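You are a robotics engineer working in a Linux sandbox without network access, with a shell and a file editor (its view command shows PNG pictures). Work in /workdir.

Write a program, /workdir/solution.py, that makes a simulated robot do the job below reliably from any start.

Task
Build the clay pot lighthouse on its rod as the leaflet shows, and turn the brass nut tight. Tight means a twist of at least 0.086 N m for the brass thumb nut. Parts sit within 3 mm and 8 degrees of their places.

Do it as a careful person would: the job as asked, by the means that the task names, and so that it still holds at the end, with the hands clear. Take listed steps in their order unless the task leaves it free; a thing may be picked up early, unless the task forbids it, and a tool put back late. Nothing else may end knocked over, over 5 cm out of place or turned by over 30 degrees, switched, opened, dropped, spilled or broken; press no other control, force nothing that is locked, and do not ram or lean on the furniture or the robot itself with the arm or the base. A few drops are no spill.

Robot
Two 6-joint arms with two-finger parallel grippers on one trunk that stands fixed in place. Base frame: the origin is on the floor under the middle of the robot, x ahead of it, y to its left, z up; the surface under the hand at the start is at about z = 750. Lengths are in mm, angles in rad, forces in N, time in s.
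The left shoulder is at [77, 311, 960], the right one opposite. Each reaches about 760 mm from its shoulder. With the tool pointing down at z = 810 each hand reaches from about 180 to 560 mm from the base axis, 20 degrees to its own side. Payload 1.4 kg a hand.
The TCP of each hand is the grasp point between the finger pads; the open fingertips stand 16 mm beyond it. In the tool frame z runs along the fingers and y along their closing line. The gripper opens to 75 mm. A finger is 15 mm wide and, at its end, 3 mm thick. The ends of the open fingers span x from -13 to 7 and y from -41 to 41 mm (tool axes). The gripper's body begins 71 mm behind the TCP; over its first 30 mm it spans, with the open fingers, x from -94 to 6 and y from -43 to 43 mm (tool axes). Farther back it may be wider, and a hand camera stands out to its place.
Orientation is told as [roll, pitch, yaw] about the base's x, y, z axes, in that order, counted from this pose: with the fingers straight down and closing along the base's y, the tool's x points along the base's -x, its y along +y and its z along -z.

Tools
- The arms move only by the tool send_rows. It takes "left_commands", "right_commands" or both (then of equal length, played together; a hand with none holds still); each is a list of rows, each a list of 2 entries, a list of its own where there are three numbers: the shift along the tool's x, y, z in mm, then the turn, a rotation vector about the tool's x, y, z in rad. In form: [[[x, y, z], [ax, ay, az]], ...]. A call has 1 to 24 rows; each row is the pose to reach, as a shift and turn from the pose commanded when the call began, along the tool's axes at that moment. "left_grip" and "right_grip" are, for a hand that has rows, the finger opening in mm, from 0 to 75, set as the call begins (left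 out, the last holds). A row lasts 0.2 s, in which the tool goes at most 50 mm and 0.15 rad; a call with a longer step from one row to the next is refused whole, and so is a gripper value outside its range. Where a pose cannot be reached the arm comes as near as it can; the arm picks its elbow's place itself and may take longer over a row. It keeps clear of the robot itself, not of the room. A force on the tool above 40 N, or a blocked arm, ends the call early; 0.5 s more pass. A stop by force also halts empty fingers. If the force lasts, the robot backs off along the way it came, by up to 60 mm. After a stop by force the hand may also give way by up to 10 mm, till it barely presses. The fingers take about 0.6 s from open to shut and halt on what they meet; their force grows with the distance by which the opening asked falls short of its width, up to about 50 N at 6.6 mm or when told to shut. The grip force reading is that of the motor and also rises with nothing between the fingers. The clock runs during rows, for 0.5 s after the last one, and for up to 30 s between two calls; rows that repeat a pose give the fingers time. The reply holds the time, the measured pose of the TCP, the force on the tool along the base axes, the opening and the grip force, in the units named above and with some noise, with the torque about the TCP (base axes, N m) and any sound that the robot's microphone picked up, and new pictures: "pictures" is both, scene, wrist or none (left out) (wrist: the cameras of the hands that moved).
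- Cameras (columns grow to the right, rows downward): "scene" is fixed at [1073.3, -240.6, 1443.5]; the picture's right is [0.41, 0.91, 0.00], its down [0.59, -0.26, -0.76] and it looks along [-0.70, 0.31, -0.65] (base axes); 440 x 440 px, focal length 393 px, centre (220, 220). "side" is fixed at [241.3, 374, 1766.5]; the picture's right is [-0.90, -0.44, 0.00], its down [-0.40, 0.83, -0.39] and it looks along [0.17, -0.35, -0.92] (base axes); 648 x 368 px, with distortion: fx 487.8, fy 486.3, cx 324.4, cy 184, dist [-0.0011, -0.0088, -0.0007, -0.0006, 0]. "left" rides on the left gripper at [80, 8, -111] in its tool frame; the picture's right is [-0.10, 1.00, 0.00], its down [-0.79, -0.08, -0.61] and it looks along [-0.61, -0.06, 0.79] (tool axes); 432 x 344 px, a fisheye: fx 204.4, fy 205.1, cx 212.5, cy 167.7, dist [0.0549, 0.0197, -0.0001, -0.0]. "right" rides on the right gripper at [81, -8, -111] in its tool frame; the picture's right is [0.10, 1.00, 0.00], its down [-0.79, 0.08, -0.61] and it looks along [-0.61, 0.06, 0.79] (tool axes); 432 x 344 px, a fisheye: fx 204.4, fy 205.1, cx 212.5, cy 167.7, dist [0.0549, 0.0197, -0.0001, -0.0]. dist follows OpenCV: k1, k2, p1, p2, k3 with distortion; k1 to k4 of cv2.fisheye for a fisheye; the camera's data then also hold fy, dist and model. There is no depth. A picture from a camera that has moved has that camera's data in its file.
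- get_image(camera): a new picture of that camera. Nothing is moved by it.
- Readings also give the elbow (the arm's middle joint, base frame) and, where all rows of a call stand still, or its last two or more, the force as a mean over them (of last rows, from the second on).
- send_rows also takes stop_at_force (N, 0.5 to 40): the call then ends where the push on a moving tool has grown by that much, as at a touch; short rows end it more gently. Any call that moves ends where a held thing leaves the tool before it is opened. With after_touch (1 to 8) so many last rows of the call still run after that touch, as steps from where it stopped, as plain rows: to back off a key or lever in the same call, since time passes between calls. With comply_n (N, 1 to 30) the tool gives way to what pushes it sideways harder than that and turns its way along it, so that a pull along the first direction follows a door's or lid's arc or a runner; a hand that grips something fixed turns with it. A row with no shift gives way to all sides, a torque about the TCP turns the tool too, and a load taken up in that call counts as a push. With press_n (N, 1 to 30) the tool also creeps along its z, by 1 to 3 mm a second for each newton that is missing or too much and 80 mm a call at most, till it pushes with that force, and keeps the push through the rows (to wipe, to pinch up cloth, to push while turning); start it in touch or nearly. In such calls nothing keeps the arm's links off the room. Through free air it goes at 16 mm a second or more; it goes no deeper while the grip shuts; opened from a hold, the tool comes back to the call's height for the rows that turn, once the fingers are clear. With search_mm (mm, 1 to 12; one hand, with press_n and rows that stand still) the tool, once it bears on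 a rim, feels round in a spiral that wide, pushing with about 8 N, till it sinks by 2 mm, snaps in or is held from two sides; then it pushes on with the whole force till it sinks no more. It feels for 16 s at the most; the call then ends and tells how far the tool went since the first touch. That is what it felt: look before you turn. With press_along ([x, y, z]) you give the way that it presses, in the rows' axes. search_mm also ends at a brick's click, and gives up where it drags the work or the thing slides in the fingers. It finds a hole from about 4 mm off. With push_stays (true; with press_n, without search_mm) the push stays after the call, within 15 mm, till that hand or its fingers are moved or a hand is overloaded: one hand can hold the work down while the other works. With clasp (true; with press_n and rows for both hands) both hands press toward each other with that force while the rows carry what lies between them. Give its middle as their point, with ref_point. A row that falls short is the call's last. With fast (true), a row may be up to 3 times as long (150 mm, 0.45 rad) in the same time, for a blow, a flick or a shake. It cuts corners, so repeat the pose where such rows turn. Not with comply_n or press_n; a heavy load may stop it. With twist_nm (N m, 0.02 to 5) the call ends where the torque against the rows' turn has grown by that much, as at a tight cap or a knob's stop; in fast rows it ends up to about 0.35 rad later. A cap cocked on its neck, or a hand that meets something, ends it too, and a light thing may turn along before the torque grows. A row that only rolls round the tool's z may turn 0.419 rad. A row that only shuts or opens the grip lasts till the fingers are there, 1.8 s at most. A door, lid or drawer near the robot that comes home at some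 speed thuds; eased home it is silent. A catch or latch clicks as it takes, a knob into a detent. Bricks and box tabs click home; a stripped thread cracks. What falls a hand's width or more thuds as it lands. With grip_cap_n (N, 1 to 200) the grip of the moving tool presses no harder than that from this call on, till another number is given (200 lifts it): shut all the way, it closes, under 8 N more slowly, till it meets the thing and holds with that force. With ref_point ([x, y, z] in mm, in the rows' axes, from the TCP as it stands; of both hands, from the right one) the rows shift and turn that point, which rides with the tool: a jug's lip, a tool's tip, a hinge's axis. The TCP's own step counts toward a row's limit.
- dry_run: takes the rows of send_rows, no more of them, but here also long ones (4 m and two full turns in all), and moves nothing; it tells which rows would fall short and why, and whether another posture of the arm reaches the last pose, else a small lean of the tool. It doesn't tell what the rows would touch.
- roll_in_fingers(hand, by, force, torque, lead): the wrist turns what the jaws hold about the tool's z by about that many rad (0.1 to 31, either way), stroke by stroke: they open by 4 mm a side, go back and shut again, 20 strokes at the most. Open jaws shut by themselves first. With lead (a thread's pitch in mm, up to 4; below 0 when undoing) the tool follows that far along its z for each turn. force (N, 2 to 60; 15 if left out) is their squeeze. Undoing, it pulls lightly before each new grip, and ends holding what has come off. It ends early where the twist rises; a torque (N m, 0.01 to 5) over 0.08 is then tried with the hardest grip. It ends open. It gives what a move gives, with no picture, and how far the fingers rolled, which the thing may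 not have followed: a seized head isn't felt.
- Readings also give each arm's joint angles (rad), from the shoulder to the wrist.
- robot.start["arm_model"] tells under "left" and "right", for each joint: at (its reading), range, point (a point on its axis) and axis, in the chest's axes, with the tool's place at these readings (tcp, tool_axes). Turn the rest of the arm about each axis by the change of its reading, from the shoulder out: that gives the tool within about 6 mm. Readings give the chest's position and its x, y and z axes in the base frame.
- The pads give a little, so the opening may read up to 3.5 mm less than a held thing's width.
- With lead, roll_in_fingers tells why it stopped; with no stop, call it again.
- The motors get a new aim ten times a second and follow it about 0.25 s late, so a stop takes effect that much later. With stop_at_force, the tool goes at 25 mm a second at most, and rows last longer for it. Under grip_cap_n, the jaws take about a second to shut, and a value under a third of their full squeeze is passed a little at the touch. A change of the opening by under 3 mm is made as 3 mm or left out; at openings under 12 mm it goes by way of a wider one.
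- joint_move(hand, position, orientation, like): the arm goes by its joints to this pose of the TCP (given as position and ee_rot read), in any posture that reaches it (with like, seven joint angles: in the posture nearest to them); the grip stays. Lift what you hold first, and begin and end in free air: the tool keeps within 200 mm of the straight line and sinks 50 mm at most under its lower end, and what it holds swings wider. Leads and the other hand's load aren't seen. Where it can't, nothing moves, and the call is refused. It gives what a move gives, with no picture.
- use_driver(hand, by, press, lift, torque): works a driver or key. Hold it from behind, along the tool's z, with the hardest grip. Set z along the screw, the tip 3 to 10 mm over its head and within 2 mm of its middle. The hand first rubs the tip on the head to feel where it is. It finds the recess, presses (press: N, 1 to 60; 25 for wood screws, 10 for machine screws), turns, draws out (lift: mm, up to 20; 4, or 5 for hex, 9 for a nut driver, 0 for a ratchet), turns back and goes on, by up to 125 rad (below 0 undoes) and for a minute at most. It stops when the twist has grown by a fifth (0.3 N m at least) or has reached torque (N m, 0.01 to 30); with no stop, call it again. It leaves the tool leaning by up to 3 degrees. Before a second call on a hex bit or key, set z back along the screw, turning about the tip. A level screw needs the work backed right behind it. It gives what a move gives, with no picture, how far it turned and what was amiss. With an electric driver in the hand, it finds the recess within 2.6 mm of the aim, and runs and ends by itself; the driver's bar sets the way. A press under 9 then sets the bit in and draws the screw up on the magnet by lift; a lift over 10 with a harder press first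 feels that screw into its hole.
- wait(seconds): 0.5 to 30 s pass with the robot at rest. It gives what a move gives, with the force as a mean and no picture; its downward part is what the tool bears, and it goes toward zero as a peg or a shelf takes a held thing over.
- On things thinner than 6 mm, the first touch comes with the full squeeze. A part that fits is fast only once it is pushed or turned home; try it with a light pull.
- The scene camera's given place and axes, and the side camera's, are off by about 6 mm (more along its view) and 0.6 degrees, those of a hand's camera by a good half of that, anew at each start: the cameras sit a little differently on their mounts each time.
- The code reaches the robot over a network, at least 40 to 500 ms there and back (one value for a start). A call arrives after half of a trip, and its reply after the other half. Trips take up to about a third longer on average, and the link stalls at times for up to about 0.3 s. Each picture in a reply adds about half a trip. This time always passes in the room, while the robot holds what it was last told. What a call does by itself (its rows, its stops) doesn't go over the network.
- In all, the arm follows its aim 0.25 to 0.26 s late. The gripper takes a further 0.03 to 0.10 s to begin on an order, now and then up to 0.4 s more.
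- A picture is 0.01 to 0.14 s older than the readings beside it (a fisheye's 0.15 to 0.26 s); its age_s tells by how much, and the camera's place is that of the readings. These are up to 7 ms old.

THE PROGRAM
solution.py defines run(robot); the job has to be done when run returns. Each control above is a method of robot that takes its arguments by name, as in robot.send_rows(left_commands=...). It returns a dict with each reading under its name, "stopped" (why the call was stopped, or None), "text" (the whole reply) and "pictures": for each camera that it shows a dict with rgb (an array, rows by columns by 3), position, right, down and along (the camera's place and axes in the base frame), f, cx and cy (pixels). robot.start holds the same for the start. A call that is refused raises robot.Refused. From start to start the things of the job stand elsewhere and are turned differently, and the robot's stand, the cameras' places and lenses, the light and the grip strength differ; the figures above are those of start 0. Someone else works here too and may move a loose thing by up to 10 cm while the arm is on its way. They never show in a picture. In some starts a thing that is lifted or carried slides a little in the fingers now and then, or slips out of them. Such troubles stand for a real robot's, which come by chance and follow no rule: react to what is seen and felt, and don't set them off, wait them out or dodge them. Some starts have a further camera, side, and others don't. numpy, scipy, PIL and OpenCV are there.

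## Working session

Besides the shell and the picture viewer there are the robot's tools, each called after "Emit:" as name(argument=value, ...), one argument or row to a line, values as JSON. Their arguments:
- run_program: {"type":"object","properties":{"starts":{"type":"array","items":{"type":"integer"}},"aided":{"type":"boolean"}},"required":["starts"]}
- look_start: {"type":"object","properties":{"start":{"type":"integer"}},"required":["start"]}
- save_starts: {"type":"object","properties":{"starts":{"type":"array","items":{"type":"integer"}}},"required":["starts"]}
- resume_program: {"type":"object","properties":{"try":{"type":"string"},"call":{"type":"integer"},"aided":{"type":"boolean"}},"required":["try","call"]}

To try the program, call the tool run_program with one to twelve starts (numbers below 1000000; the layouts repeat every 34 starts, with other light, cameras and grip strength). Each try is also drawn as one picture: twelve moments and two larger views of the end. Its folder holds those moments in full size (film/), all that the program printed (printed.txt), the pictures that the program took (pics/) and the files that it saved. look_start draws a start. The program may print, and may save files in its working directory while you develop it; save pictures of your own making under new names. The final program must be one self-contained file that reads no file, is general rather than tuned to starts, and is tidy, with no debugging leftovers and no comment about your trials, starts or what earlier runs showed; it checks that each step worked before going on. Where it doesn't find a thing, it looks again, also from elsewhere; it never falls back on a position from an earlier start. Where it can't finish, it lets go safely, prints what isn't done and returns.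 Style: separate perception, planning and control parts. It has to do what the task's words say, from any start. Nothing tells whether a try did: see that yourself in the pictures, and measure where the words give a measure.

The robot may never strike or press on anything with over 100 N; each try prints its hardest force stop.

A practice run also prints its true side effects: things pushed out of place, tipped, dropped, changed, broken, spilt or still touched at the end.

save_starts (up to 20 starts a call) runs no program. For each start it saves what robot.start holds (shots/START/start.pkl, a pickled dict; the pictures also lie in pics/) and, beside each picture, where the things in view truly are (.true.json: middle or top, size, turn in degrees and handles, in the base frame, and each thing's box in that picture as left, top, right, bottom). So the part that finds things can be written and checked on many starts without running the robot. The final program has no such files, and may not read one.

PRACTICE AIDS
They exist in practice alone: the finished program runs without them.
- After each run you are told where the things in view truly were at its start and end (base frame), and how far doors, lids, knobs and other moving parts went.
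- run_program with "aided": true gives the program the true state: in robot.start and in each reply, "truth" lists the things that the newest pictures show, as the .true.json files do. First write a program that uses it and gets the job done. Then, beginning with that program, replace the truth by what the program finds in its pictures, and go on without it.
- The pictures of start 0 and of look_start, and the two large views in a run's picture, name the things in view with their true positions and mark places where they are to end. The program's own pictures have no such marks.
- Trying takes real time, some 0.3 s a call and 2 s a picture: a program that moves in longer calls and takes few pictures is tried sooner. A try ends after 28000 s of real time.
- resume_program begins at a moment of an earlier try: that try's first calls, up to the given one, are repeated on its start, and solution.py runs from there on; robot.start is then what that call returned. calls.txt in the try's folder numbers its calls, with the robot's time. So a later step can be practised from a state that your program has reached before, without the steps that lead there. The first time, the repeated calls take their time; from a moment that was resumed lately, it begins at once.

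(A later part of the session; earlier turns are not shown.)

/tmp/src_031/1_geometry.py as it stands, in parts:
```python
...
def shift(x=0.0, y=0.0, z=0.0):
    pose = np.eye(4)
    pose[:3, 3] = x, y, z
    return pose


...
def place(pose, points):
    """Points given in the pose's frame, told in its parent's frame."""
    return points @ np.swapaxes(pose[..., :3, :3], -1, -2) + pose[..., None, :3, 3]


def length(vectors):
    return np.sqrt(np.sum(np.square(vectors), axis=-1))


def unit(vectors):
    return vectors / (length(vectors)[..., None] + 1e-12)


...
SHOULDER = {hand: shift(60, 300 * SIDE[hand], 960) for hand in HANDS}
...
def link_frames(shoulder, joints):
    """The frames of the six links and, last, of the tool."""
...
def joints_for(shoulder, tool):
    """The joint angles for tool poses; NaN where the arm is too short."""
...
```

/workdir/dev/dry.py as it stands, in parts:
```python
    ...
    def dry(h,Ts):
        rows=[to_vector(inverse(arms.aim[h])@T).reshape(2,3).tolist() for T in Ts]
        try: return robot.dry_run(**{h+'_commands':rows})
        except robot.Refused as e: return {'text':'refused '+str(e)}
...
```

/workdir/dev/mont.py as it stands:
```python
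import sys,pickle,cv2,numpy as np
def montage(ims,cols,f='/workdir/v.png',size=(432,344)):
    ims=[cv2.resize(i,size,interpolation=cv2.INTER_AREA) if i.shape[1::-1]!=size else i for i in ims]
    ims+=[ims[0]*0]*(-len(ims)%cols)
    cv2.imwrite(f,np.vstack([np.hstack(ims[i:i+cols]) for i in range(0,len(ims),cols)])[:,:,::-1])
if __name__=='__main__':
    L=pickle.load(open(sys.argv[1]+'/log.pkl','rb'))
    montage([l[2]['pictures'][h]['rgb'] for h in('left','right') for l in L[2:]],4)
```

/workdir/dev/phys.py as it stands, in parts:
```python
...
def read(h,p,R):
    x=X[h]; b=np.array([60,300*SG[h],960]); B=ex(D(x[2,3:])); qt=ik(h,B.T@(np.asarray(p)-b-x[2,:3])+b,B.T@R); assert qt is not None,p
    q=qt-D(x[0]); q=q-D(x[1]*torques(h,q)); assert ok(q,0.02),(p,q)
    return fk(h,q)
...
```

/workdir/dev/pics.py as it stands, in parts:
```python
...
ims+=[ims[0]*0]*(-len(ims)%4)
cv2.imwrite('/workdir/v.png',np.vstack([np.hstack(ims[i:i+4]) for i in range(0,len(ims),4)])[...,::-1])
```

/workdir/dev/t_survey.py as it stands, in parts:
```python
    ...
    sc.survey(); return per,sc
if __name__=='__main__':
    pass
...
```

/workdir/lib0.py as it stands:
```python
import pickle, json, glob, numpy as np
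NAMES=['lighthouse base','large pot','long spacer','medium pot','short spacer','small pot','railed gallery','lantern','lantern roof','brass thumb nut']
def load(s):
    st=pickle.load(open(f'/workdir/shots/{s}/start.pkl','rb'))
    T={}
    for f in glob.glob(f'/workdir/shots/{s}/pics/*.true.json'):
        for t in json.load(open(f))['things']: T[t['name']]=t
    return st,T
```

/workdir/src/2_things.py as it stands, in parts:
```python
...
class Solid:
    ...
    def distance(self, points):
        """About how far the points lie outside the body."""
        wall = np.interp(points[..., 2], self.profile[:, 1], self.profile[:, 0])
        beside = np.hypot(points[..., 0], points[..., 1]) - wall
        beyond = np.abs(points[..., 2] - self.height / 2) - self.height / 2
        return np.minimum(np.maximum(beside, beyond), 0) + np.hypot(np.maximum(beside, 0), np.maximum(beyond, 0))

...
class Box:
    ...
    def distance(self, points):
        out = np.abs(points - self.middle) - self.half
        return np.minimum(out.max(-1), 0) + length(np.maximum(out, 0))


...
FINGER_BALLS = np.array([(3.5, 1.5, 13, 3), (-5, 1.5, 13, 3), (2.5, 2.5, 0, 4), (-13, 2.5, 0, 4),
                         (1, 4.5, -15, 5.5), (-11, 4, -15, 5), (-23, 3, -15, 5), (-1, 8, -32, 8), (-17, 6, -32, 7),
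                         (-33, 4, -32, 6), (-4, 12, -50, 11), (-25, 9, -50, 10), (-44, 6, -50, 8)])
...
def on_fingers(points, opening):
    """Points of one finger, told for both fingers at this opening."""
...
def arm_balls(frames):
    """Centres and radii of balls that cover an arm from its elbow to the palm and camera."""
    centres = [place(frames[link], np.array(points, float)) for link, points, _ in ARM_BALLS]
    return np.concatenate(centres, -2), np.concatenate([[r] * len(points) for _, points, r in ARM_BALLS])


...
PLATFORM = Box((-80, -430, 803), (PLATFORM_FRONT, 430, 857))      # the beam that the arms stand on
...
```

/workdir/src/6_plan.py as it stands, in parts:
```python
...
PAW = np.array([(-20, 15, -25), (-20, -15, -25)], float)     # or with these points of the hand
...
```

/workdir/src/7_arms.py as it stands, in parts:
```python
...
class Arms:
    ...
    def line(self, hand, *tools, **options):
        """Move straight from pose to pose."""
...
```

```bash
cd /workdir && cat > dev/t_body.py <<'E'
exec(open('/workdir/dev/lib.py').read())
import re
D=sum((pickle.load(open(f'/workdir/runs/034_start{s}/dry.pkl','rb')) for s in (10,25)),[])
B=[];OK=[];kinds=Counter()
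for A,T,t in D:
    m=re.match(r"left hand would fall short: row ([\d, ]+) \(row (\d): ([^;]*); short by ([\d.]+) mm and ([\d.]+)",t)
    kinds[(m[1],m[3][:40]) if m else t[:30]]+=1
    if not m: OK.append(T); continue
    if m[1]=='3' and 'body' in m[3] and float(m[5])<.01 and float(m[4])<length((A-T)[:3,3])-3: B.append(shift(*unit((A-T)[:3,3])*float(m[4]))@T)
    if m[2]=='2' and 'body' in m[3] and float(m[5])<.01 and float(m[4])<57: B.append(shift(z=float(m[4]))@A)
B=np.array(B);OK=np.array(OK)
if __name__=='__main__':
    print(kinds,len(B),len(OK))
    sh=lambda T:link_frames(SHOULDER['left'],joints_for(SHOULDER['left'],T))
    F=sh(B); c,r=arm_balls(F); fb=np.vstack(on_fingers(FINGER_BALLS,75))
    paw=PLATFORM.distance(place(B,PAW)).min(-1); cam=PLATFORM.distance(c[:,-2:]).min(-1); palm=PLATFORM.distance(c[:,12:-5]).min(-1)
    import matplotlib
E
python3 dev/t_body.py 2>&1 | tail -3; cat > /tmp/g.py <<'E'
exec(open('/workdir/dev/t_body.py').read().split("if __name__")[0])
paw=PLATFORM.distance(place(B,PAW)).min(-1); cam=PLATFORM.distance(place(B,np.array([(82,0,-119.)])))[:,0]
im=np.full((900,1500,3),255,np.uint8)
for T,p,c in zip(B,paw,cam):
    hd=np.arctan2(-T[1,0],-T[0,0]); col=cv2.cvtColor(np.uint8([[[hd/np.pi*90%180,255,200]]]),cv2.COLOR_HSV2BGR)[0,0].tolist()
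    cv2.circle(im,(int((T[1,3]+380)*1.5),int(440-p*3)),3,col,-1)
    cv2.circle(im,(int(min(c,240)*6),int(890-p*3)),3,col,-1)
for v in range(0,140,20):
    for y0 in (440,890): cv2.line(im,(0,y0-v*3),(1500,y0-v*3),(200,200,200)); cv2.putText(im,str(v),(2,y0-v*3),0,.4,(0,0,0))
for y in range(-300,600,100): cv2.putText(im,str(y),(int((y+380)*1.5),450),0,.4,(0,0,0))
for y in range(0,240,20): cv2.putText(im,str(y),(y*6,898),0,.4,(0,0,0))
cv2.imwrite('/workdir/v.png',im)
E
python3 /tmp/g.py
```

```text
  File "/workdir/dev/t_body.py", line 17, in <module>
    import matplotlib
ModuleNotFoundError: No module named 'matplotlib'
```

View /workdir/v.png

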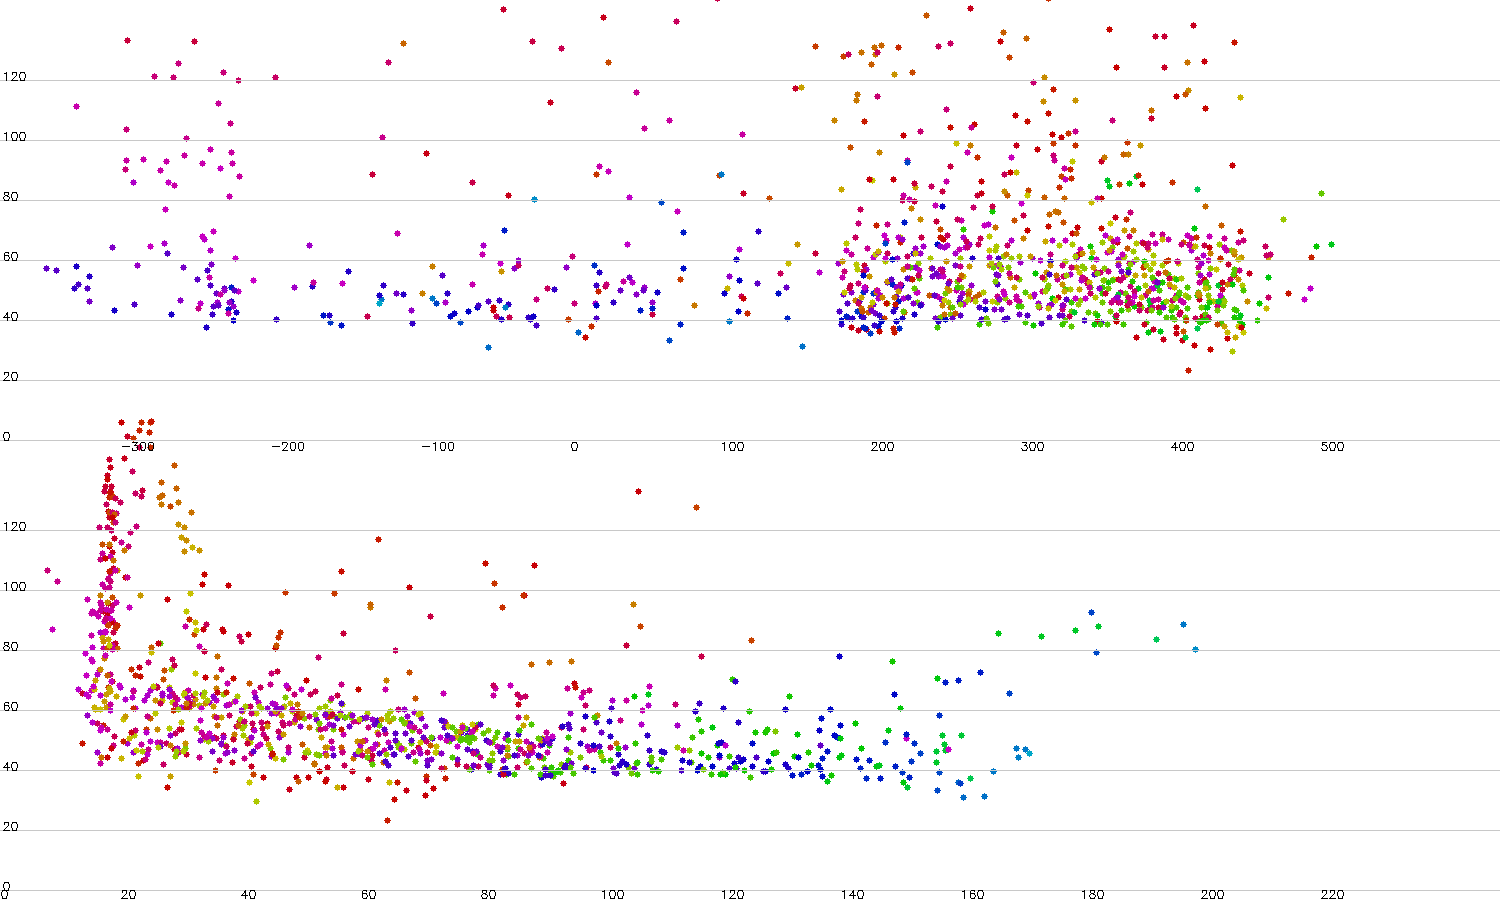

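```bash
cd /workdir && wc -l src/*.py && cat src/1_geometry.py src/2_things.py src/3_world.py
```

```text
   194 src/1_geometry.py
   221 src/2_things.py
   161 src/3_world.py
   204 src/4_view.py
   324 src/5_perceive.py
   410 src/6_plan.py
   120 src/7_arms.py
   641 src/8_build.py
  2275 total
"""Build the clay pot lighthouse on its rod and turn the brass nut tight.

The arms read their pose only roughly, so every picture feeds one filter that
holds the places of the parts together with the errors of arms and cameras.
The file has four parts: models, perception, planning and control.
Lengths are in mm, angles in rad, and poses are 4 x 4 matrices.
"""
import itertools
from collections import Counter
from contextlib import suppress
from dataclasses import dataclass, replace

import cv2
import numpy as np
from scipy.sparse.csgraph import dijkstra
from scipy.spatial.transform import Rotation

# =============================================================================
# Models: poses, the robot and the things of the job
# =============================================================================

DEG = np.pi / 180
X, Y, Z = range(3)
HANDS = ("left", "right")
OTHER = {"left": "right", "right": "left"}
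SIDE = {"left": 1, "right": -1}


def shift(x=0.0, y=0.0, z=0.0):
    pose = np.eye(4)
    pose[:3, 3] = x, y, z
    return pose


def turn(axis, angle):
    """A turn about one axis; an array of angles gives an array of poses."""
    pose = np.zeros(np.shape(angle) + (4, 4))
    i, j = (axis + 1) % 3, (axis + 2) % 3
    pose[..., i, i] = pose[..., j, j] = np.cos(angle)
    pose[..., j, i] = np.sin(angle)
    pose[..., i, j] = -pose[..., j, i]
    pose[..., axis, axis] = pose[..., 3, 3] = 1
    return pose


def inverse(pose):
    return np.linalg.inv(pose)


def from_vector(vector):
    """The pose of a shift (first three) and a rotation vector (last three)."""
    pose = shift(*vector[:3])
    pose[:3, :3] = cv2.Rodrigues(np.array(vector[3:], float))[0]
    return pose


def to_vector(pose):
    return np.r_[pose[:3, 3], Rotation.from_matrix(pose[:3, :3]).as_rotvec()]


def nudged(pose, vector):
    """The pose shifted, and turned about its own origin, along the base axes."""
    new = from_vector(vector)
    new[:3, :3] = new[:3, :3] @ pose[:3, :3]
    new[:3, 3] += pose[:3, 3]
    return new


def difference(pose, reference):
    """The vector that nudges the reference into the pose."""
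    spin = Rotation.from_matrix(pose[:3, :3] @ reference[:3, :3].T).as_rotvec()
    return np.r_[pose[:3, 3] - reference[:3, 3], spin]


def travel(nudge):
    """The size of a nudge in mm, with its turn taken at a hand's length."""
    return length(nudge[:3]) + 200 * length(nudge[3:])


def place(pose, points):
    """Points given in the pose's frame, told in its parent's frame."""
    return points @ np.swapaxes(pose[..., :3, :3], -1, -2) + pose[..., None, :3, 3]


def length(vectors):
    return np.sqrt(np.sum(np.square(vectors), axis=-1))


def unit(vectors):
    return vectors / (length(vectors)[..., None] + 1e-12)


def carried(source, target):
    """The matrix that tells a nudge of one pose as the nudge of another fixed to it."""
    x, y, z = target[:3, 3] - source[:3, 3]
    matrix = np.eye(6)
    matrix[:3, 3:] = (0, z, -y), (-z, 0, x), (y, -x, 0)
    return matrix


def pose_along(axis, origin):
    """A pose at the origin whose z lies along the axis."""
    heading, lean = np.arctan2(axis[1], axis[0]), np.arctan2(np.hypot(axis[0], axis[1]), axis[2])
    return shift(*origin) @ turn(Z, heading) @ turn(Y, lean) @ turn(Z, -heading)


def spun_like(pose, model):
    """The pose turned about its own z till its x points as nearly as it can like the model's."""
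    x, y, _ = pose[:3, :3].T @ model[:3, 0]
    return pose @ turn(Z, np.arctan2(y, x))


# --- The arms -----------------------------------------------------------------

TOOL_DOWN = np.diag([-1.0, 1, -1, 1])
JOINT_AXES = (Z, Y, Y, Y, Z, X)
LINKS = [shift(*v) for v in ((0, 0, 0), (20, 0, 0), (0, 0, 264), (245, 0, 60), (74, 0, 0), (0, 0, 0))]
FLANGE = shift(166.3, 0, -44) @ turn(Y, np.pi / 2)
SHOULDER = {hand: shift(60, 300 * SIDE[hand], 960) for hand in HANDS}
JOINT_LOW = np.array([-2.2, -1.536, -1.22, -1.536, -1.536, -2.059])
JOINT_HIGH = np.array([2.2, 2.059, 1.483, 1.536, 1.536, 2.059])
STIFFNESS = np.array([80, 80, 80, 11, 11, 11.0])                  # N m per rad
FRICTION_LAG = np.array([0.1, 0.4, 0.25, 0.4, 0.25, 0.15]) * DEG  # a joint trails its aim by this
LINK_MASSES = ((1, (0, 0, 132), 1.2), (1, (0, 0, 264), 0.3), (2, (122, 0, 30), 0.6),
               (2, (245, 0, 60), 0.4), (3, (74, 0, 0), 0.4), (5, (60, 0, 0), 0.7))
FULL_OPENING = 75.0


def attitude(heading, lean):
    """Fingers that lean from straight down toward the heading and close level."""
    return turn(Z, heading) @ turn(Y, -np.asarray(lean)) @ TOOL_DOWN


def link_frames(shoulder, joints):
    """The frames of the six links and, last, of the tool."""
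    frames, frame = [], shoulder
    for k, (link, axis) in enumerate(zip(LINKS, JOINT_AXES)):
        frame = frame @ link @ turn(axis, joints[..., k])
        frames.append(frame)
    return frames + [frame @ FLANGE]


def joints_for(shoulder, tool):
    """The joint angles for tool poses; NaN where the arm is too short."""
    flange = inverse(shoulder) @ tool @ inverse(FLANGE)
    wrist = flange[..., :3, 3]
    heading = np.arctan2(wrist[..., 1], wrist[..., 0])
    m = turn(Z, -heading) @ flange
    pitch = np.arctan2(-m[..., 2, 0], m[..., 0, 0])
    yaw = np.arcsin(np.clip(m[..., 1, 0], -1, 1))
    roll = np.arctan2(-m[..., 1, 2], m[..., 1, 1])
    out = np.hypot(wrist[..., 0], wrist[..., 1]) - LINKS[1][0, 3] - LINKS[4][0, 3] * np.cos(pitch)
    up = wrist[..., 2] + LINKS[4][0, 3] * np.sin(pitch)
    upper, fore = LINKS[2][2, 3], length(LINKS[3][:3, 3])
    cosine = (out ** 2 + up ** 2 - upper ** 2 - fore ** 2) / (2 * upper * fore)
    bend = np.arccos(np.where(np.abs(cosine) < 1.005, np.clip(cosine, -1, 1), np.nan))
    lean = np.arctan2(out, up) - np.arctan2(fore * np.sin(bend), upper + fore * np.cos(bend))
    elbow = bend - np.arctan2(LINKS[3][0, 3], LINKS[3][2, 3])
    return np.stack([heading, lean, elbow, pitch - lean - elbow, yaw, roll], -1)


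def joint_room(joints):
    """How far the joints are from their nearest limit; negative if out of reach."""
    return np.nan_to_num(np.minimum(joints - JOINT_LOW, JOINT_HIGH - joints).min(-1), nan=-1.0)


def jacobian(frames):
    """The tool's shift and turn for a turn of each joint."""
    axes = np.array([frame[:3, axis] for frame, axis in zip(frames, JOINT_AXES)])
    levers = frames[-1][:3, 3] - np.array([frame[:3, 3] for frame in frames[:6]])
    return np.c_[np.cross(axes, levers), axes].T


def gravity_torques(frames):
    """The torque of the arm's own weight on each joint, in N m."""
    torques = np.zeros(frames[0].shape[:-2] + (6,))
    for link, point, mass in LINK_MASSES:
        centre = frames[link] @ np.r_[point, 1]
        for k in range(1, link + 1):
            lever, axis = centre - frames[k][..., 3], frames[k][..., JOINT_AXES[k]]
            torques[..., k] += 9.8e-3 * mass * (lever[..., 0] * axis[..., 1] - lever[..., 1] * axis[..., 0])
    return torques


def read_pose(reply, hand):
    roll, pitch, yaw = reply[hand + "_ee_rot"]
    return shift(*reply[hand + "_position"]) @ turn(Z, yaw) @ turn(Y, pitch) @ turn(X, roll) @ TOOL_DOWN


def picture_pose(picture):
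    pose = shift(*picture["position"])
    u, _, v = np.linalg.svd(np.c_[picture["right"], picture["down"], picture["along"]])
    pose[:3, :3] = u @ v
    return pose


# --- Shapes -------------------------------------------------------------------

class Solid:
    """A body of revolution, given by (radius, height) corners from foot to top."""

    def __init__(self, *profile):
        self.profile = np.array(profile, float)
        self.radius, self.height = self.profile[:, 0].max(), self.profile[-1, 1]
        self.middle = np.array([0, 0, self.height / 2])
        self.extent = np.hypot(self.radius, self.height / 2)

    def outline(self, eye, step):
        """Points and tangents of the rims and flanks that show as edges from the eye."""
        points, tangents = [], []
        for r, z in self.profile:
            a = np.linspace(0, 2 * np.pi, int(np.clip(2 * np.pi * r / step, 6, 70)), endpoint=False)
            points.append(np.c_[r * np.cos(a), r * np.sin(a), z + 0 * a])
            tangents.append(np.c_[-np.sin(a), np.cos(a), 0 * a])
        for (r0, z0), (r1, z1) in zip(self.profile, self.profile[1:]):
            grazing = (r0 + (r1 - r0) / (z1 - z0) * (eye[2] - z0)) / (np.hypot(eye[0], eye[1]) + 1e-9)
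            if z1 - z0 < 1.5 or abs(grazing) >= 1:
                continue
            count = int(np.clip((z1 - z0) / step, 2, 40))
            share = (np.arange(count)[:, None] + 0.5) / count
            for a in np.arctan2(eye[1], eye[0]) + np.arccos(grazing) * np.array([-1, 1]):
                low, high = (np.array([r * np.cos(a), r * np.sin(a), z]) for r, z in ((r0, z0), (r1, z1)))
                points.append(low + share * (high - low))
                tangents.append(np.tile(unit(high - low), (count, 1)))
        points, tangents = np.vstack(points), np.vstack(tangents)
        seen = ~self.hides(points, eye)
        return points[seen], tangents[seen]

    def skin(self, eye):
        """Points spread over the faces that are turned well toward the eye."""
        corners = np.vstack([(0.4 * self.profile[0, 0], 0), self.profile, (0.4 * self.profile[-1, 0], self.height)])
        a = np.linspace(0, 2 * np.pi, 14, endpoint=False)
        points, area = [], self.radius * (self.radius + self.height)
        for (r0, z0), (r1, z1) in zip(corners, corners[1:]):
            rings = round(5 * (r0 + r1) / 2 * np.hypot(r1 - r0, z1 - z0) / area + 0.2)
            normal = unit(np.c_[(z1 - z0) * np.cos(a), (z1 - z0) * np.sin(a), r0 - r1 + 0 * a])
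            for share in (np.arange(rings) + 0.5) / max(rings, 1):
                r, z = r0 + share * (r1 - r0), z0 + share * (z1 - z0)
                ring = np.c_[r * np.cos(a), r * np.sin(a), z + 0 * a]
                points.append(ring[np.sum(normal * unit(eye - ring), 1) > 0.35])
        return np.vstack(points)

    def hides(self, points, eye):
        """Which of the points this body hides from the eye."""
        way = unit(eye - points)
        nearest = np.sum((self.middle - points) * way, 1)
        first = np.maximum(nearest - self.extent, 0)[:, None]
        span = np.maximum(nearest[:, None] + self.extent - first, 0)
        share = np.linspace(0.02, 1, 28) ** np.where(first > 0, 1, 2)
        ray = points[:, None] + way[:, None] * (first + span * share)[..., None]
        wall = np.interp(ray[..., 2], self.profile[:, 1], self.profile[:, 0], left=0, right=0)
        return np.any(np.hypot(ray[..., 0], ray[..., 1]) < wall - 0.01, axis=1)

    def distance(self, points):
        """About how far the points lie outside the body."""
        wall = np.interp(points[..., 2], self.profile[:, 1], self.profile[:, 0])
        beside = np.hypot(points[..., 0], points[..., 1]) - wall
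        beyond = np.abs(points[..., 2] - self.height / 2) - self.height / 2
        return np.minimum(np.maximum(beside, beyond), 0) + np.hypot(np.maximum(beside, 0), np.maximum(beyond, 0))

    def depth(self, lean):
        """How far the body reaches below its middle when its axis leans so."""
        r, z = self.profile.T
        return np.max(r * abs(np.sin(lean)) + (self.height / 2 - z) * np.cos(lean))

    def resting_leans(self):
        """The leans of the axis at which the body rests on a flat top."""
        leans = np.arange(-1, 182) * DEG
        depths = np.array([self.depth(lean) for lean in leans])
        return leans[1:-1][(depths[1:-1] < depths[:-2]) & (depths[1:-1] < depths[2:])]


class Railed(Solid):
    """A thin, dark deck with a railing round its edge, through which the deck's far rim shows."""

    def __init__(self, radius, thickness, height):
        super().__init__((radius, 0), (radius, height))
        self.deck = Solid((radius, 0), (radius, thickness))

    def skin(self, eye):
        return self.deck.skin(eye)

    def outline(self, eye, step):
        points, tangents = super().outline(eye, step)
        rim, along = Solid(self.deck.profile[-1]).outline(eye, step)
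        toward = unit(eye[:2]) / self.radius
        far, plain = rim[:, :2] @ toward < -0.4, (points[:, 2] < self.height) | (points[:, :2] @ toward < 0.3)
        return np.vstack([points[plain], rim[far]]), np.vstack([tangents[plain], along[far]])


class Lines:
    """A shape that is known by some of its straight edges."""

    def __init__(self, *chains):
        self.chains = [np.array(chain, float) for chain in chains]
        corners = np.vstack(self.chains)
        self.middle = (corners.min(0) + corners.max(0)) / 2
        self.extent = length(corners - self.middle).max()

    def outline(self, eye, step):
        points, tangents = [], []
        for chain in self.chains:
            for a, b in zip(chain, chain[1:]):
                count = int(np.clip(length(b - a) / step, 1, 80))
                points.append(a + (np.arange(count)[:, None] + 0.5) / count * (b - a))
                tangents.append(np.tile(unit(b - a), (count, 1)))
        return np.vstack(points), np.vstack(tangents)


class Box:
    def __init__(self, low, high):
        self.middle, self.half = np.add(high, low) / 2, np.subtract(high, low) / 2

    def distance(self, points):
        out = np.abs(points - self.middle) - self.half
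        return np.minimum(out.max(-1), 0) + length(np.maximum(out, 0))


# --- The gripper, in the tool frame; a finger's y counts from its pad -----------

FINGER_CORNERS = np.array([(6.5, 0, 16), (6.5, 3, 16), (-8, 0, 16), (-8, 3, 16), (6.5, 19, -40),
                           (6.5, 0, -59), (6.5, 24, -59), (-57, 0, -59), (-57, 14, -59)])
FINGER_EDGES = ([(6.5, 2.94, 14), (6.5, 4.37, 6), (6.5, 5.92, -3), (6.5, 7.77, -12), (6.5, 12.07, -22),
                 (6.5, 16.18, -32)], [(-6.24, 0, 14), (-13.84, 0, 6), (-20.97, 0, -4), (-29.81, 0, -18)])
FINGER_BALLS = np.array([(3.5, 1.5, 13, 3), (-5, 1.5, 13, 3), (2.5, 2.5, 0, 4), (-13, 2.5, 0, 4),
                         (1, 4.5, -15, 5.5), (-11, 4, -15, 5), (-23, 3, -15, 5), (-1, 8, -32, 8), (-17, 6, -32, 7),
                         (-33, 4, -32, 6), (-4, 12, -50, 11), (-25, 9, -50, 10), (-44, 6, -50, 8)])
PALM_CORNERS = np.array(list(itertools.product((-94, 6), (-52, 52), (-54, -125))), float)


def on_fingers(points, opening):
    """Points of one finger, told for both fingers at this opening."""
    points = np.array(points, float)
    points[:, 1] += opening / 2
    mirrored = points.copy()
    mirrored[:, 1] *= -1
    return points, mirrored


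def arm_balls(frames):
    """Centres and radii of balls that cover an arm from its elbow to the palm and camera."""
    centres = [place(frames[link], np.array(points, float)) for link, points, _ in ARM_BALLS]
    return np.concatenate(centres, -2), np.concatenate([[r] * len(points) for _, points, r in ARM_BALLS])


ARM_BALLS = (
    (1, [(0, 0, z) for z in (90, 150, 210, 264)], 46),
    (2, [(30, 0, 55), (80, 0, 60), (130, 0, 60), (180, 0, 60), (245, 0, 60)], 42),
    (3, [(40, 0, 20), (74, 0, 25), (74, 0, -10)], 42),
    (6, [(-44, 0, -110), (-44, 0, -140)], 38),
    (6, [(x, y, -83) for x in (-72, -44, -16) for y in (-29, 0, 29)], 24),
    (6, [(10, 0, -135), (40, 0, -133), (65, 0, -128)], 14),
    (6, [(82, y, -119) for y in (-12, 12)], 17),
)
OPEN_FINGERS = Lines(*(chain for edge in FINGER_EDGES for chain in on_fingers(edge, FULL_OPENING)))

PLATFORM_FRONT = 160.0
PLATFORM = Box((-80, -430, 803), (PLATFORM_FRONT, 430, 857))      # the beam that the arms stand on
ARM_FOOT = Box((-54, -54, -105), (54, 54, 57))         # round the shoulder
PLATFORM_PIECES = [np.array(list(itertools.product((x, x + 80), (y, y + 86), (803, 857))), float)
                   for x in (0, 80) for y in range(-430, 430, 86)]


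# --- The things of the job ------------------------------------------------------

@dataclass(frozen=True)
class Part:
    name: str
    colours: tuple
    shape: Solid
    seat: float          # height of its foot over the board once it is built in
    bore: float          # height over its foot at which the rod has to find its hole
    grip: float          # height over its foot down to which the fingers reach
    width: float         # the opening that is read while it is held there
    lean: float          # the hand's best lean from the part's axis, in degrees
    reversible: bool = False


PARTS = (
    Part("large pot", ("white", "black"), Solid((35.4, 0), (34.5, 16.2), (30.7, 16.5), (20.2, 59.5)),
         seat=16, bore=56, grip=28, width=52, lean=60),
    Part("long spacer", ("tan",), Solid((9.4, 0), (9.4, 40.4)),
         seat=76, bore=0, grip=19, width=18, lean=60, reversible=True),
    Part("medium pot", ("red",), Solid((29, 0), (28.6, 12.9), (25.3, 13.2), (16.4, 49.3)),
         seat=71, bore=45, grip=22, width=43, lean=58),
    Part("short spacer", ("brown",), Solid((9.3, 0), (9.3, 31.1)),
         seat=121, bore=0, grip=9, width=18, lean=44, reversible=True),
    Part("small pot", ("white",), Solid((23.7, 0), (23.1, 10.6), (20.3, 10.9), (13.5, 39.8)),
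         seat=116, bore=36, grip=2.2, width=46, lean=46),
    Part("railed gallery", ("black",), Railed(25.8, 4.0, 14.4),
         seat=156, bore=0, grip=2.2, width=51, lean=36),
    Part("lantern", ("yellow",), Solid((12.6, 0), (12.6, 25.7)),
         seat=161, bore=0, grip=11, width=24.5, lean=40, reversible=True),
    Part("lantern roof", ("red",), Solid((20.7, 0), (20.8, 7.4), (4.5, 17.5)),
         seat=187, bore=0, grip=2.0, width=40.5, lean=36),
    Part("brass thumb nut", ("brass",), Solid((11.5, 0), (11.7, 9.4), (7.1, 14.3), (1.5, 16.9)),
         seat=205, bore=0, grip=2.0, width=22, lean=36),
)
NUT = PARTS[-1]
ROD_TOP = 213.0
DISC = Solid((59.9, 0), (59.9, 14.6))
ROD = Solid((2.6, 0), (2.6, ROD_TOP))
STAND = Solid(*DISC.profile, (ROD.radius, DISC.height + 0.2), (ROD.radius, ROD_TOP))
STAND.skin = DISC.skin      # the rod has no colour of its own
BASE = "base"
SHAPES = {BASE: DISC, **{part.name: part.shape for part in PARTS}}
COLOURS = {BASE: ("blue",), **{part.name: part.colours for part in PARTS}}
REVERSIBLE = {part.name for part in PARTS if part.reversible}
BOARD_TOP, TABLE_TOP = 759.0, 750.0
BOARD_HALF = np.array([170.0, 350.0])     # its x points away from the robot
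BOARD = Lines([(*(BOARD_HALF * corner), 0) for corner in ((1, 1), (-1, 1), (-1, -1), (1, -1), (1, 1))])
BOARD_SLAB = Box((*-BOARD_HALF, -40), (*BOARD_HALF, 0))
# Room that is left to the leaflet on its stand and to the craft things beyond the board, in the board's frame.
SURROUNDINGS = ((Box((0, -235, 0), (220, 235, 300)), shift(BOARD_HALF[0] + 28, -55, -9) @ turn(Y, 24 * DEG)),
                (Box((105, 405, -9), (450, 900, 120)), np.eye(4)))


# =============================================================================
# Perception
# =============================================================================

def spread(shifts, turns):
    """Standard deviations of a pose, from mm and degrees."""
    return np.r_[np.broadcast_to(shifts, 3), np.broadcast_to(turns, 3) * DEG]


ARM_MEAN = np.r_[np.zeros(12), np.array([0, 0.05, 0.1, 0.65, 1.7, 0]) * DEG]
ARM_SPREAD = np.r_[spread(9, 1.1), np.array([0.6, 0.6, 0.7, 3, 3, 3, 0, 0.04, 0.07, 0.35, 0.8, 0]) * DEG]
WOBBLE_SPREAD, WOBBLE_RANGE = spread(0.8, 0.2), 150.0
MOUNT_SPREAD, FIXED_CAMERA_SPREAD = spread(2.6, 0.3), spread(7, 0.6)
RESTING_SPREAD = spread((1, 1, 0.3), (0.1, 0.1, 0))


class World:
    """The poses of all things and the errors of the robot, as one Kalman filter.

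    An arm's error is a nudge of its shoulder, an offset and a sag for each joint,
    and a wobble of the tool that is drawn anew as the arm travels. Cameras and
    bodies are nudges of an anchor pose, which is fixed in the room or to a parent.
    """

    def __init__(self, start):
        self.slots, self.state, self.cov = {}, np.zeros(0), np.zeros((0, 0))
        self.anchor, self.parent, self.shape = {}, {}, {}
        self.reading = {hand: read_pose(start, hand) for hand in HANDS}
        self.opening = dict.fromkeys(HANDS, FULL_OPENING)
        for hand in HANDS:
            self._restart(hand + " arm", ARM_SPREAD, ARM_MEAN)
            self._restart(hand + " wobble", WOBBLE_SPREAD)
            self.put(hand + " fingers", self.pose(hand), np.zeros(6), hand, OPEN_FINGERS)
        for camera, picture in start["pictures"].items():
            if camera in HANDS:
                mount = inverse(self.reading[camera]) @ picture_pose(picture)
                self.put(camera + " camera", self.pose(camera) @ mount, MOUNT_SPREAD, camera)
            else:
                self.put(camera + " camera", picture_pose(picture), FIXED_CAMERA_SPREAD)

    def _restart(self, name, deviations, mean=0.0):
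        if name not in self.slots:
            self.slots[name] = slice(len(self.state), len(self.state) + len(deviations))
            self.state, self.cov = (np.pad(a, (0, len(deviations))) for a in (self.state, self.cov))
        slot = self.slots[name]
        self.state[slot] = mean
        self.cov[slot, :] = self.cov[:, slot] = 0
        self.cov[slot, slot] = np.diag(np.square(deviations))

    def put(self, name, pose, deviations, parent=None, shape=None):
        """Start a thing afresh at this pose; the deviations lie along its parent's axes."""
        self.anchor[name] = pose if parent is None else inverse(self.pose(parent)) @ pose
        self.parent[name] = parent
        self._restart(name, deviations)
        if shape is not None:
            self.shape[name] = shape

    def forget(self, name):
        self.shape.pop(name, None)

    def parts_on(self, parent):
        """The parts that are known to be in a hand, on the base or, with None, loose."""
        return [part for part in PARTS if part.name in self.shape and self.parent[part.name] == parent]

    def due(self):
        """The next part to go on the rod, if any."""
        return next((part for part in PARTS if part not in self.parts_on(BASE)), None)

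    def middle(self, part):
        return place(self.pose(part.name), part.shape.middle)[0]

    def loosen(self, name, deviations):
        slot = self.slots[name]
        self.cov[slot, slot] += np.diag(np.square(deviations))

    def set_reading(self, hand, reading):
        kept = np.exp(-max(travel(difference(reading, self.reading[hand])) - 0.6, 0) / WOBBLE_RANGE)
        slot = self.slots[hand + " wobble"]
        self.state[slot] *= kept
        self.cov[slot, :] *= kept
        self.cov[:, slot] *= kept
        self.loosen(hand + " wobble", np.sqrt(1 - kept ** 2) * WOBBLE_SPREAD)
        self.reading[hand] = reading

    def joints(self, hand):
        return joints_for(SHOULDER[hand], self.reading[hand])

    def _arm_errors(self, hand, joints):
        errors = self.state[self.slots[hand + " arm"]]
        torques = gravity_torques(link_frames(SHOULDER[hand], joints))
        return nudged(SHOULDER[hand], errors[:6]), errors[6:12] + errors[12:] * torques, torques

    def links(self, hand, joints):
        """Where the links truly are when the joints read so."""
        shoulder, offsets, _ = self._arm_errors(hand, joints)
        return link_frames(shoulder, joints + offsets)

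    def solve(self, hand, tool):
        """The joint readings at which the tool truly has these poses."""
        shoulder = self._arm_errors(hand, np.zeros(6))[0]
        true = joints_for(shoulder, tool)
        joints = true - self._arm_errors(hand, true)[1]
        return true - self._arm_errors(hand, joints)[1]

    def pose(self, name):
        if name in HANDS:
            return nudged(self.links(name, self.joints(name))[-1], self.state[self.slots[name + " wobble"]])
        pose = nudged(self.anchor[name], self.state[self.slots[name]])
        return pose if self.parent[name] is None else self.pose(self.parent[name]) @ pose

    def locate(self, name):
        """A thing's pose, and the nudge that a change of the state gives it."""
        gain = np.zeros((6, len(self.state)))
        if name in HANDS:
            joints = self.joints(name)
            shoulder, offsets, torques = self._arm_errors(name, joints)
            frames = link_frames(shoulder, joints + offsets)
            by_joint = jacobian(frames)
            gain[:, self.slots[name + " arm"]] = np.c_[carried(shoulder, frames[-1]), by_joint, by_joint * torques]
            gain[:, self.slots[name + " wobble"]] = np.eye(6)
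            return nudged(frames[-1], self.state[self.slots[name + " wobble"]]), gain
        parent, parent_gain = (np.eye(4), gain) if self.parent[name] is None else self.locate(self.parent[name])
        pose = parent @ nudged(self.anchor[name], self.state[self.slots[name]])
        gain = carried(parent, pose) @ parent_gain
        gain[:, self.slots[name]] = np.kron(np.eye(2), parent[:3, :3])
        return pose, gain

    def between(self, name, reference):
        """Both poses, and the nudge of the first against the second for a change of the state."""
        (pose, gain), (base, base_gain) = self.locate(name), self.locate(reference)
        return pose, base, gain - carried(base, pose) @ base_gain

    def doubt(self, name, reference):
        """The covariance of one thing's pose against another's."""
        gain = self.between(name, reference)[2]
        return gain @ self.cov @ gain.T

    def update(self, name, camera, first_guess, measure, windows):
        """Fit a body to a picture; measure(body, camera, window) gives information and pull."""
        prior = self.state.copy()
        pose, eye, gain = self.between(name, camera)
        # No picture tells a pose better than this, least of all its distance.
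        floor = np.diag(np.square(np.repeat([0.2, 0.25 / self.shape[name].extent], 3)))
        if isinstance(self.shape[name], Solid):
            sight = 0.012 * (pose - eye)[:3, 3]
            floor[:3, :3] += np.outer(sight, sight)
        cross = self.cov @ gain.T
        self.state = prior + cross @ np.linalg.solve(gain @ cross + 1e-6 * floor, first_guess)
        for window in windows:
            pose, eye, gain = self.between(name, camera)
            information, pull, fit = measure(pose, eye, window)
            cross = self.cov @ gain.T
            blend = np.linalg.inv(np.eye(6) + information @ (gain @ cross + floor))
            self.state = prior + cross @ blend @ (pull + information @ gain @ (self.state - prior))
        cov = self.cov - cross @ blend @ information @ cross.T
        fitted, self.state = self.state, prior
        moved = gain @ (fitted - prior)
        surprise = moved @ np.linalg.solve(gain @ cross + floor, moved)
        return fit * (surprise < 45), fitted, (cov + cov.T) / 2
```

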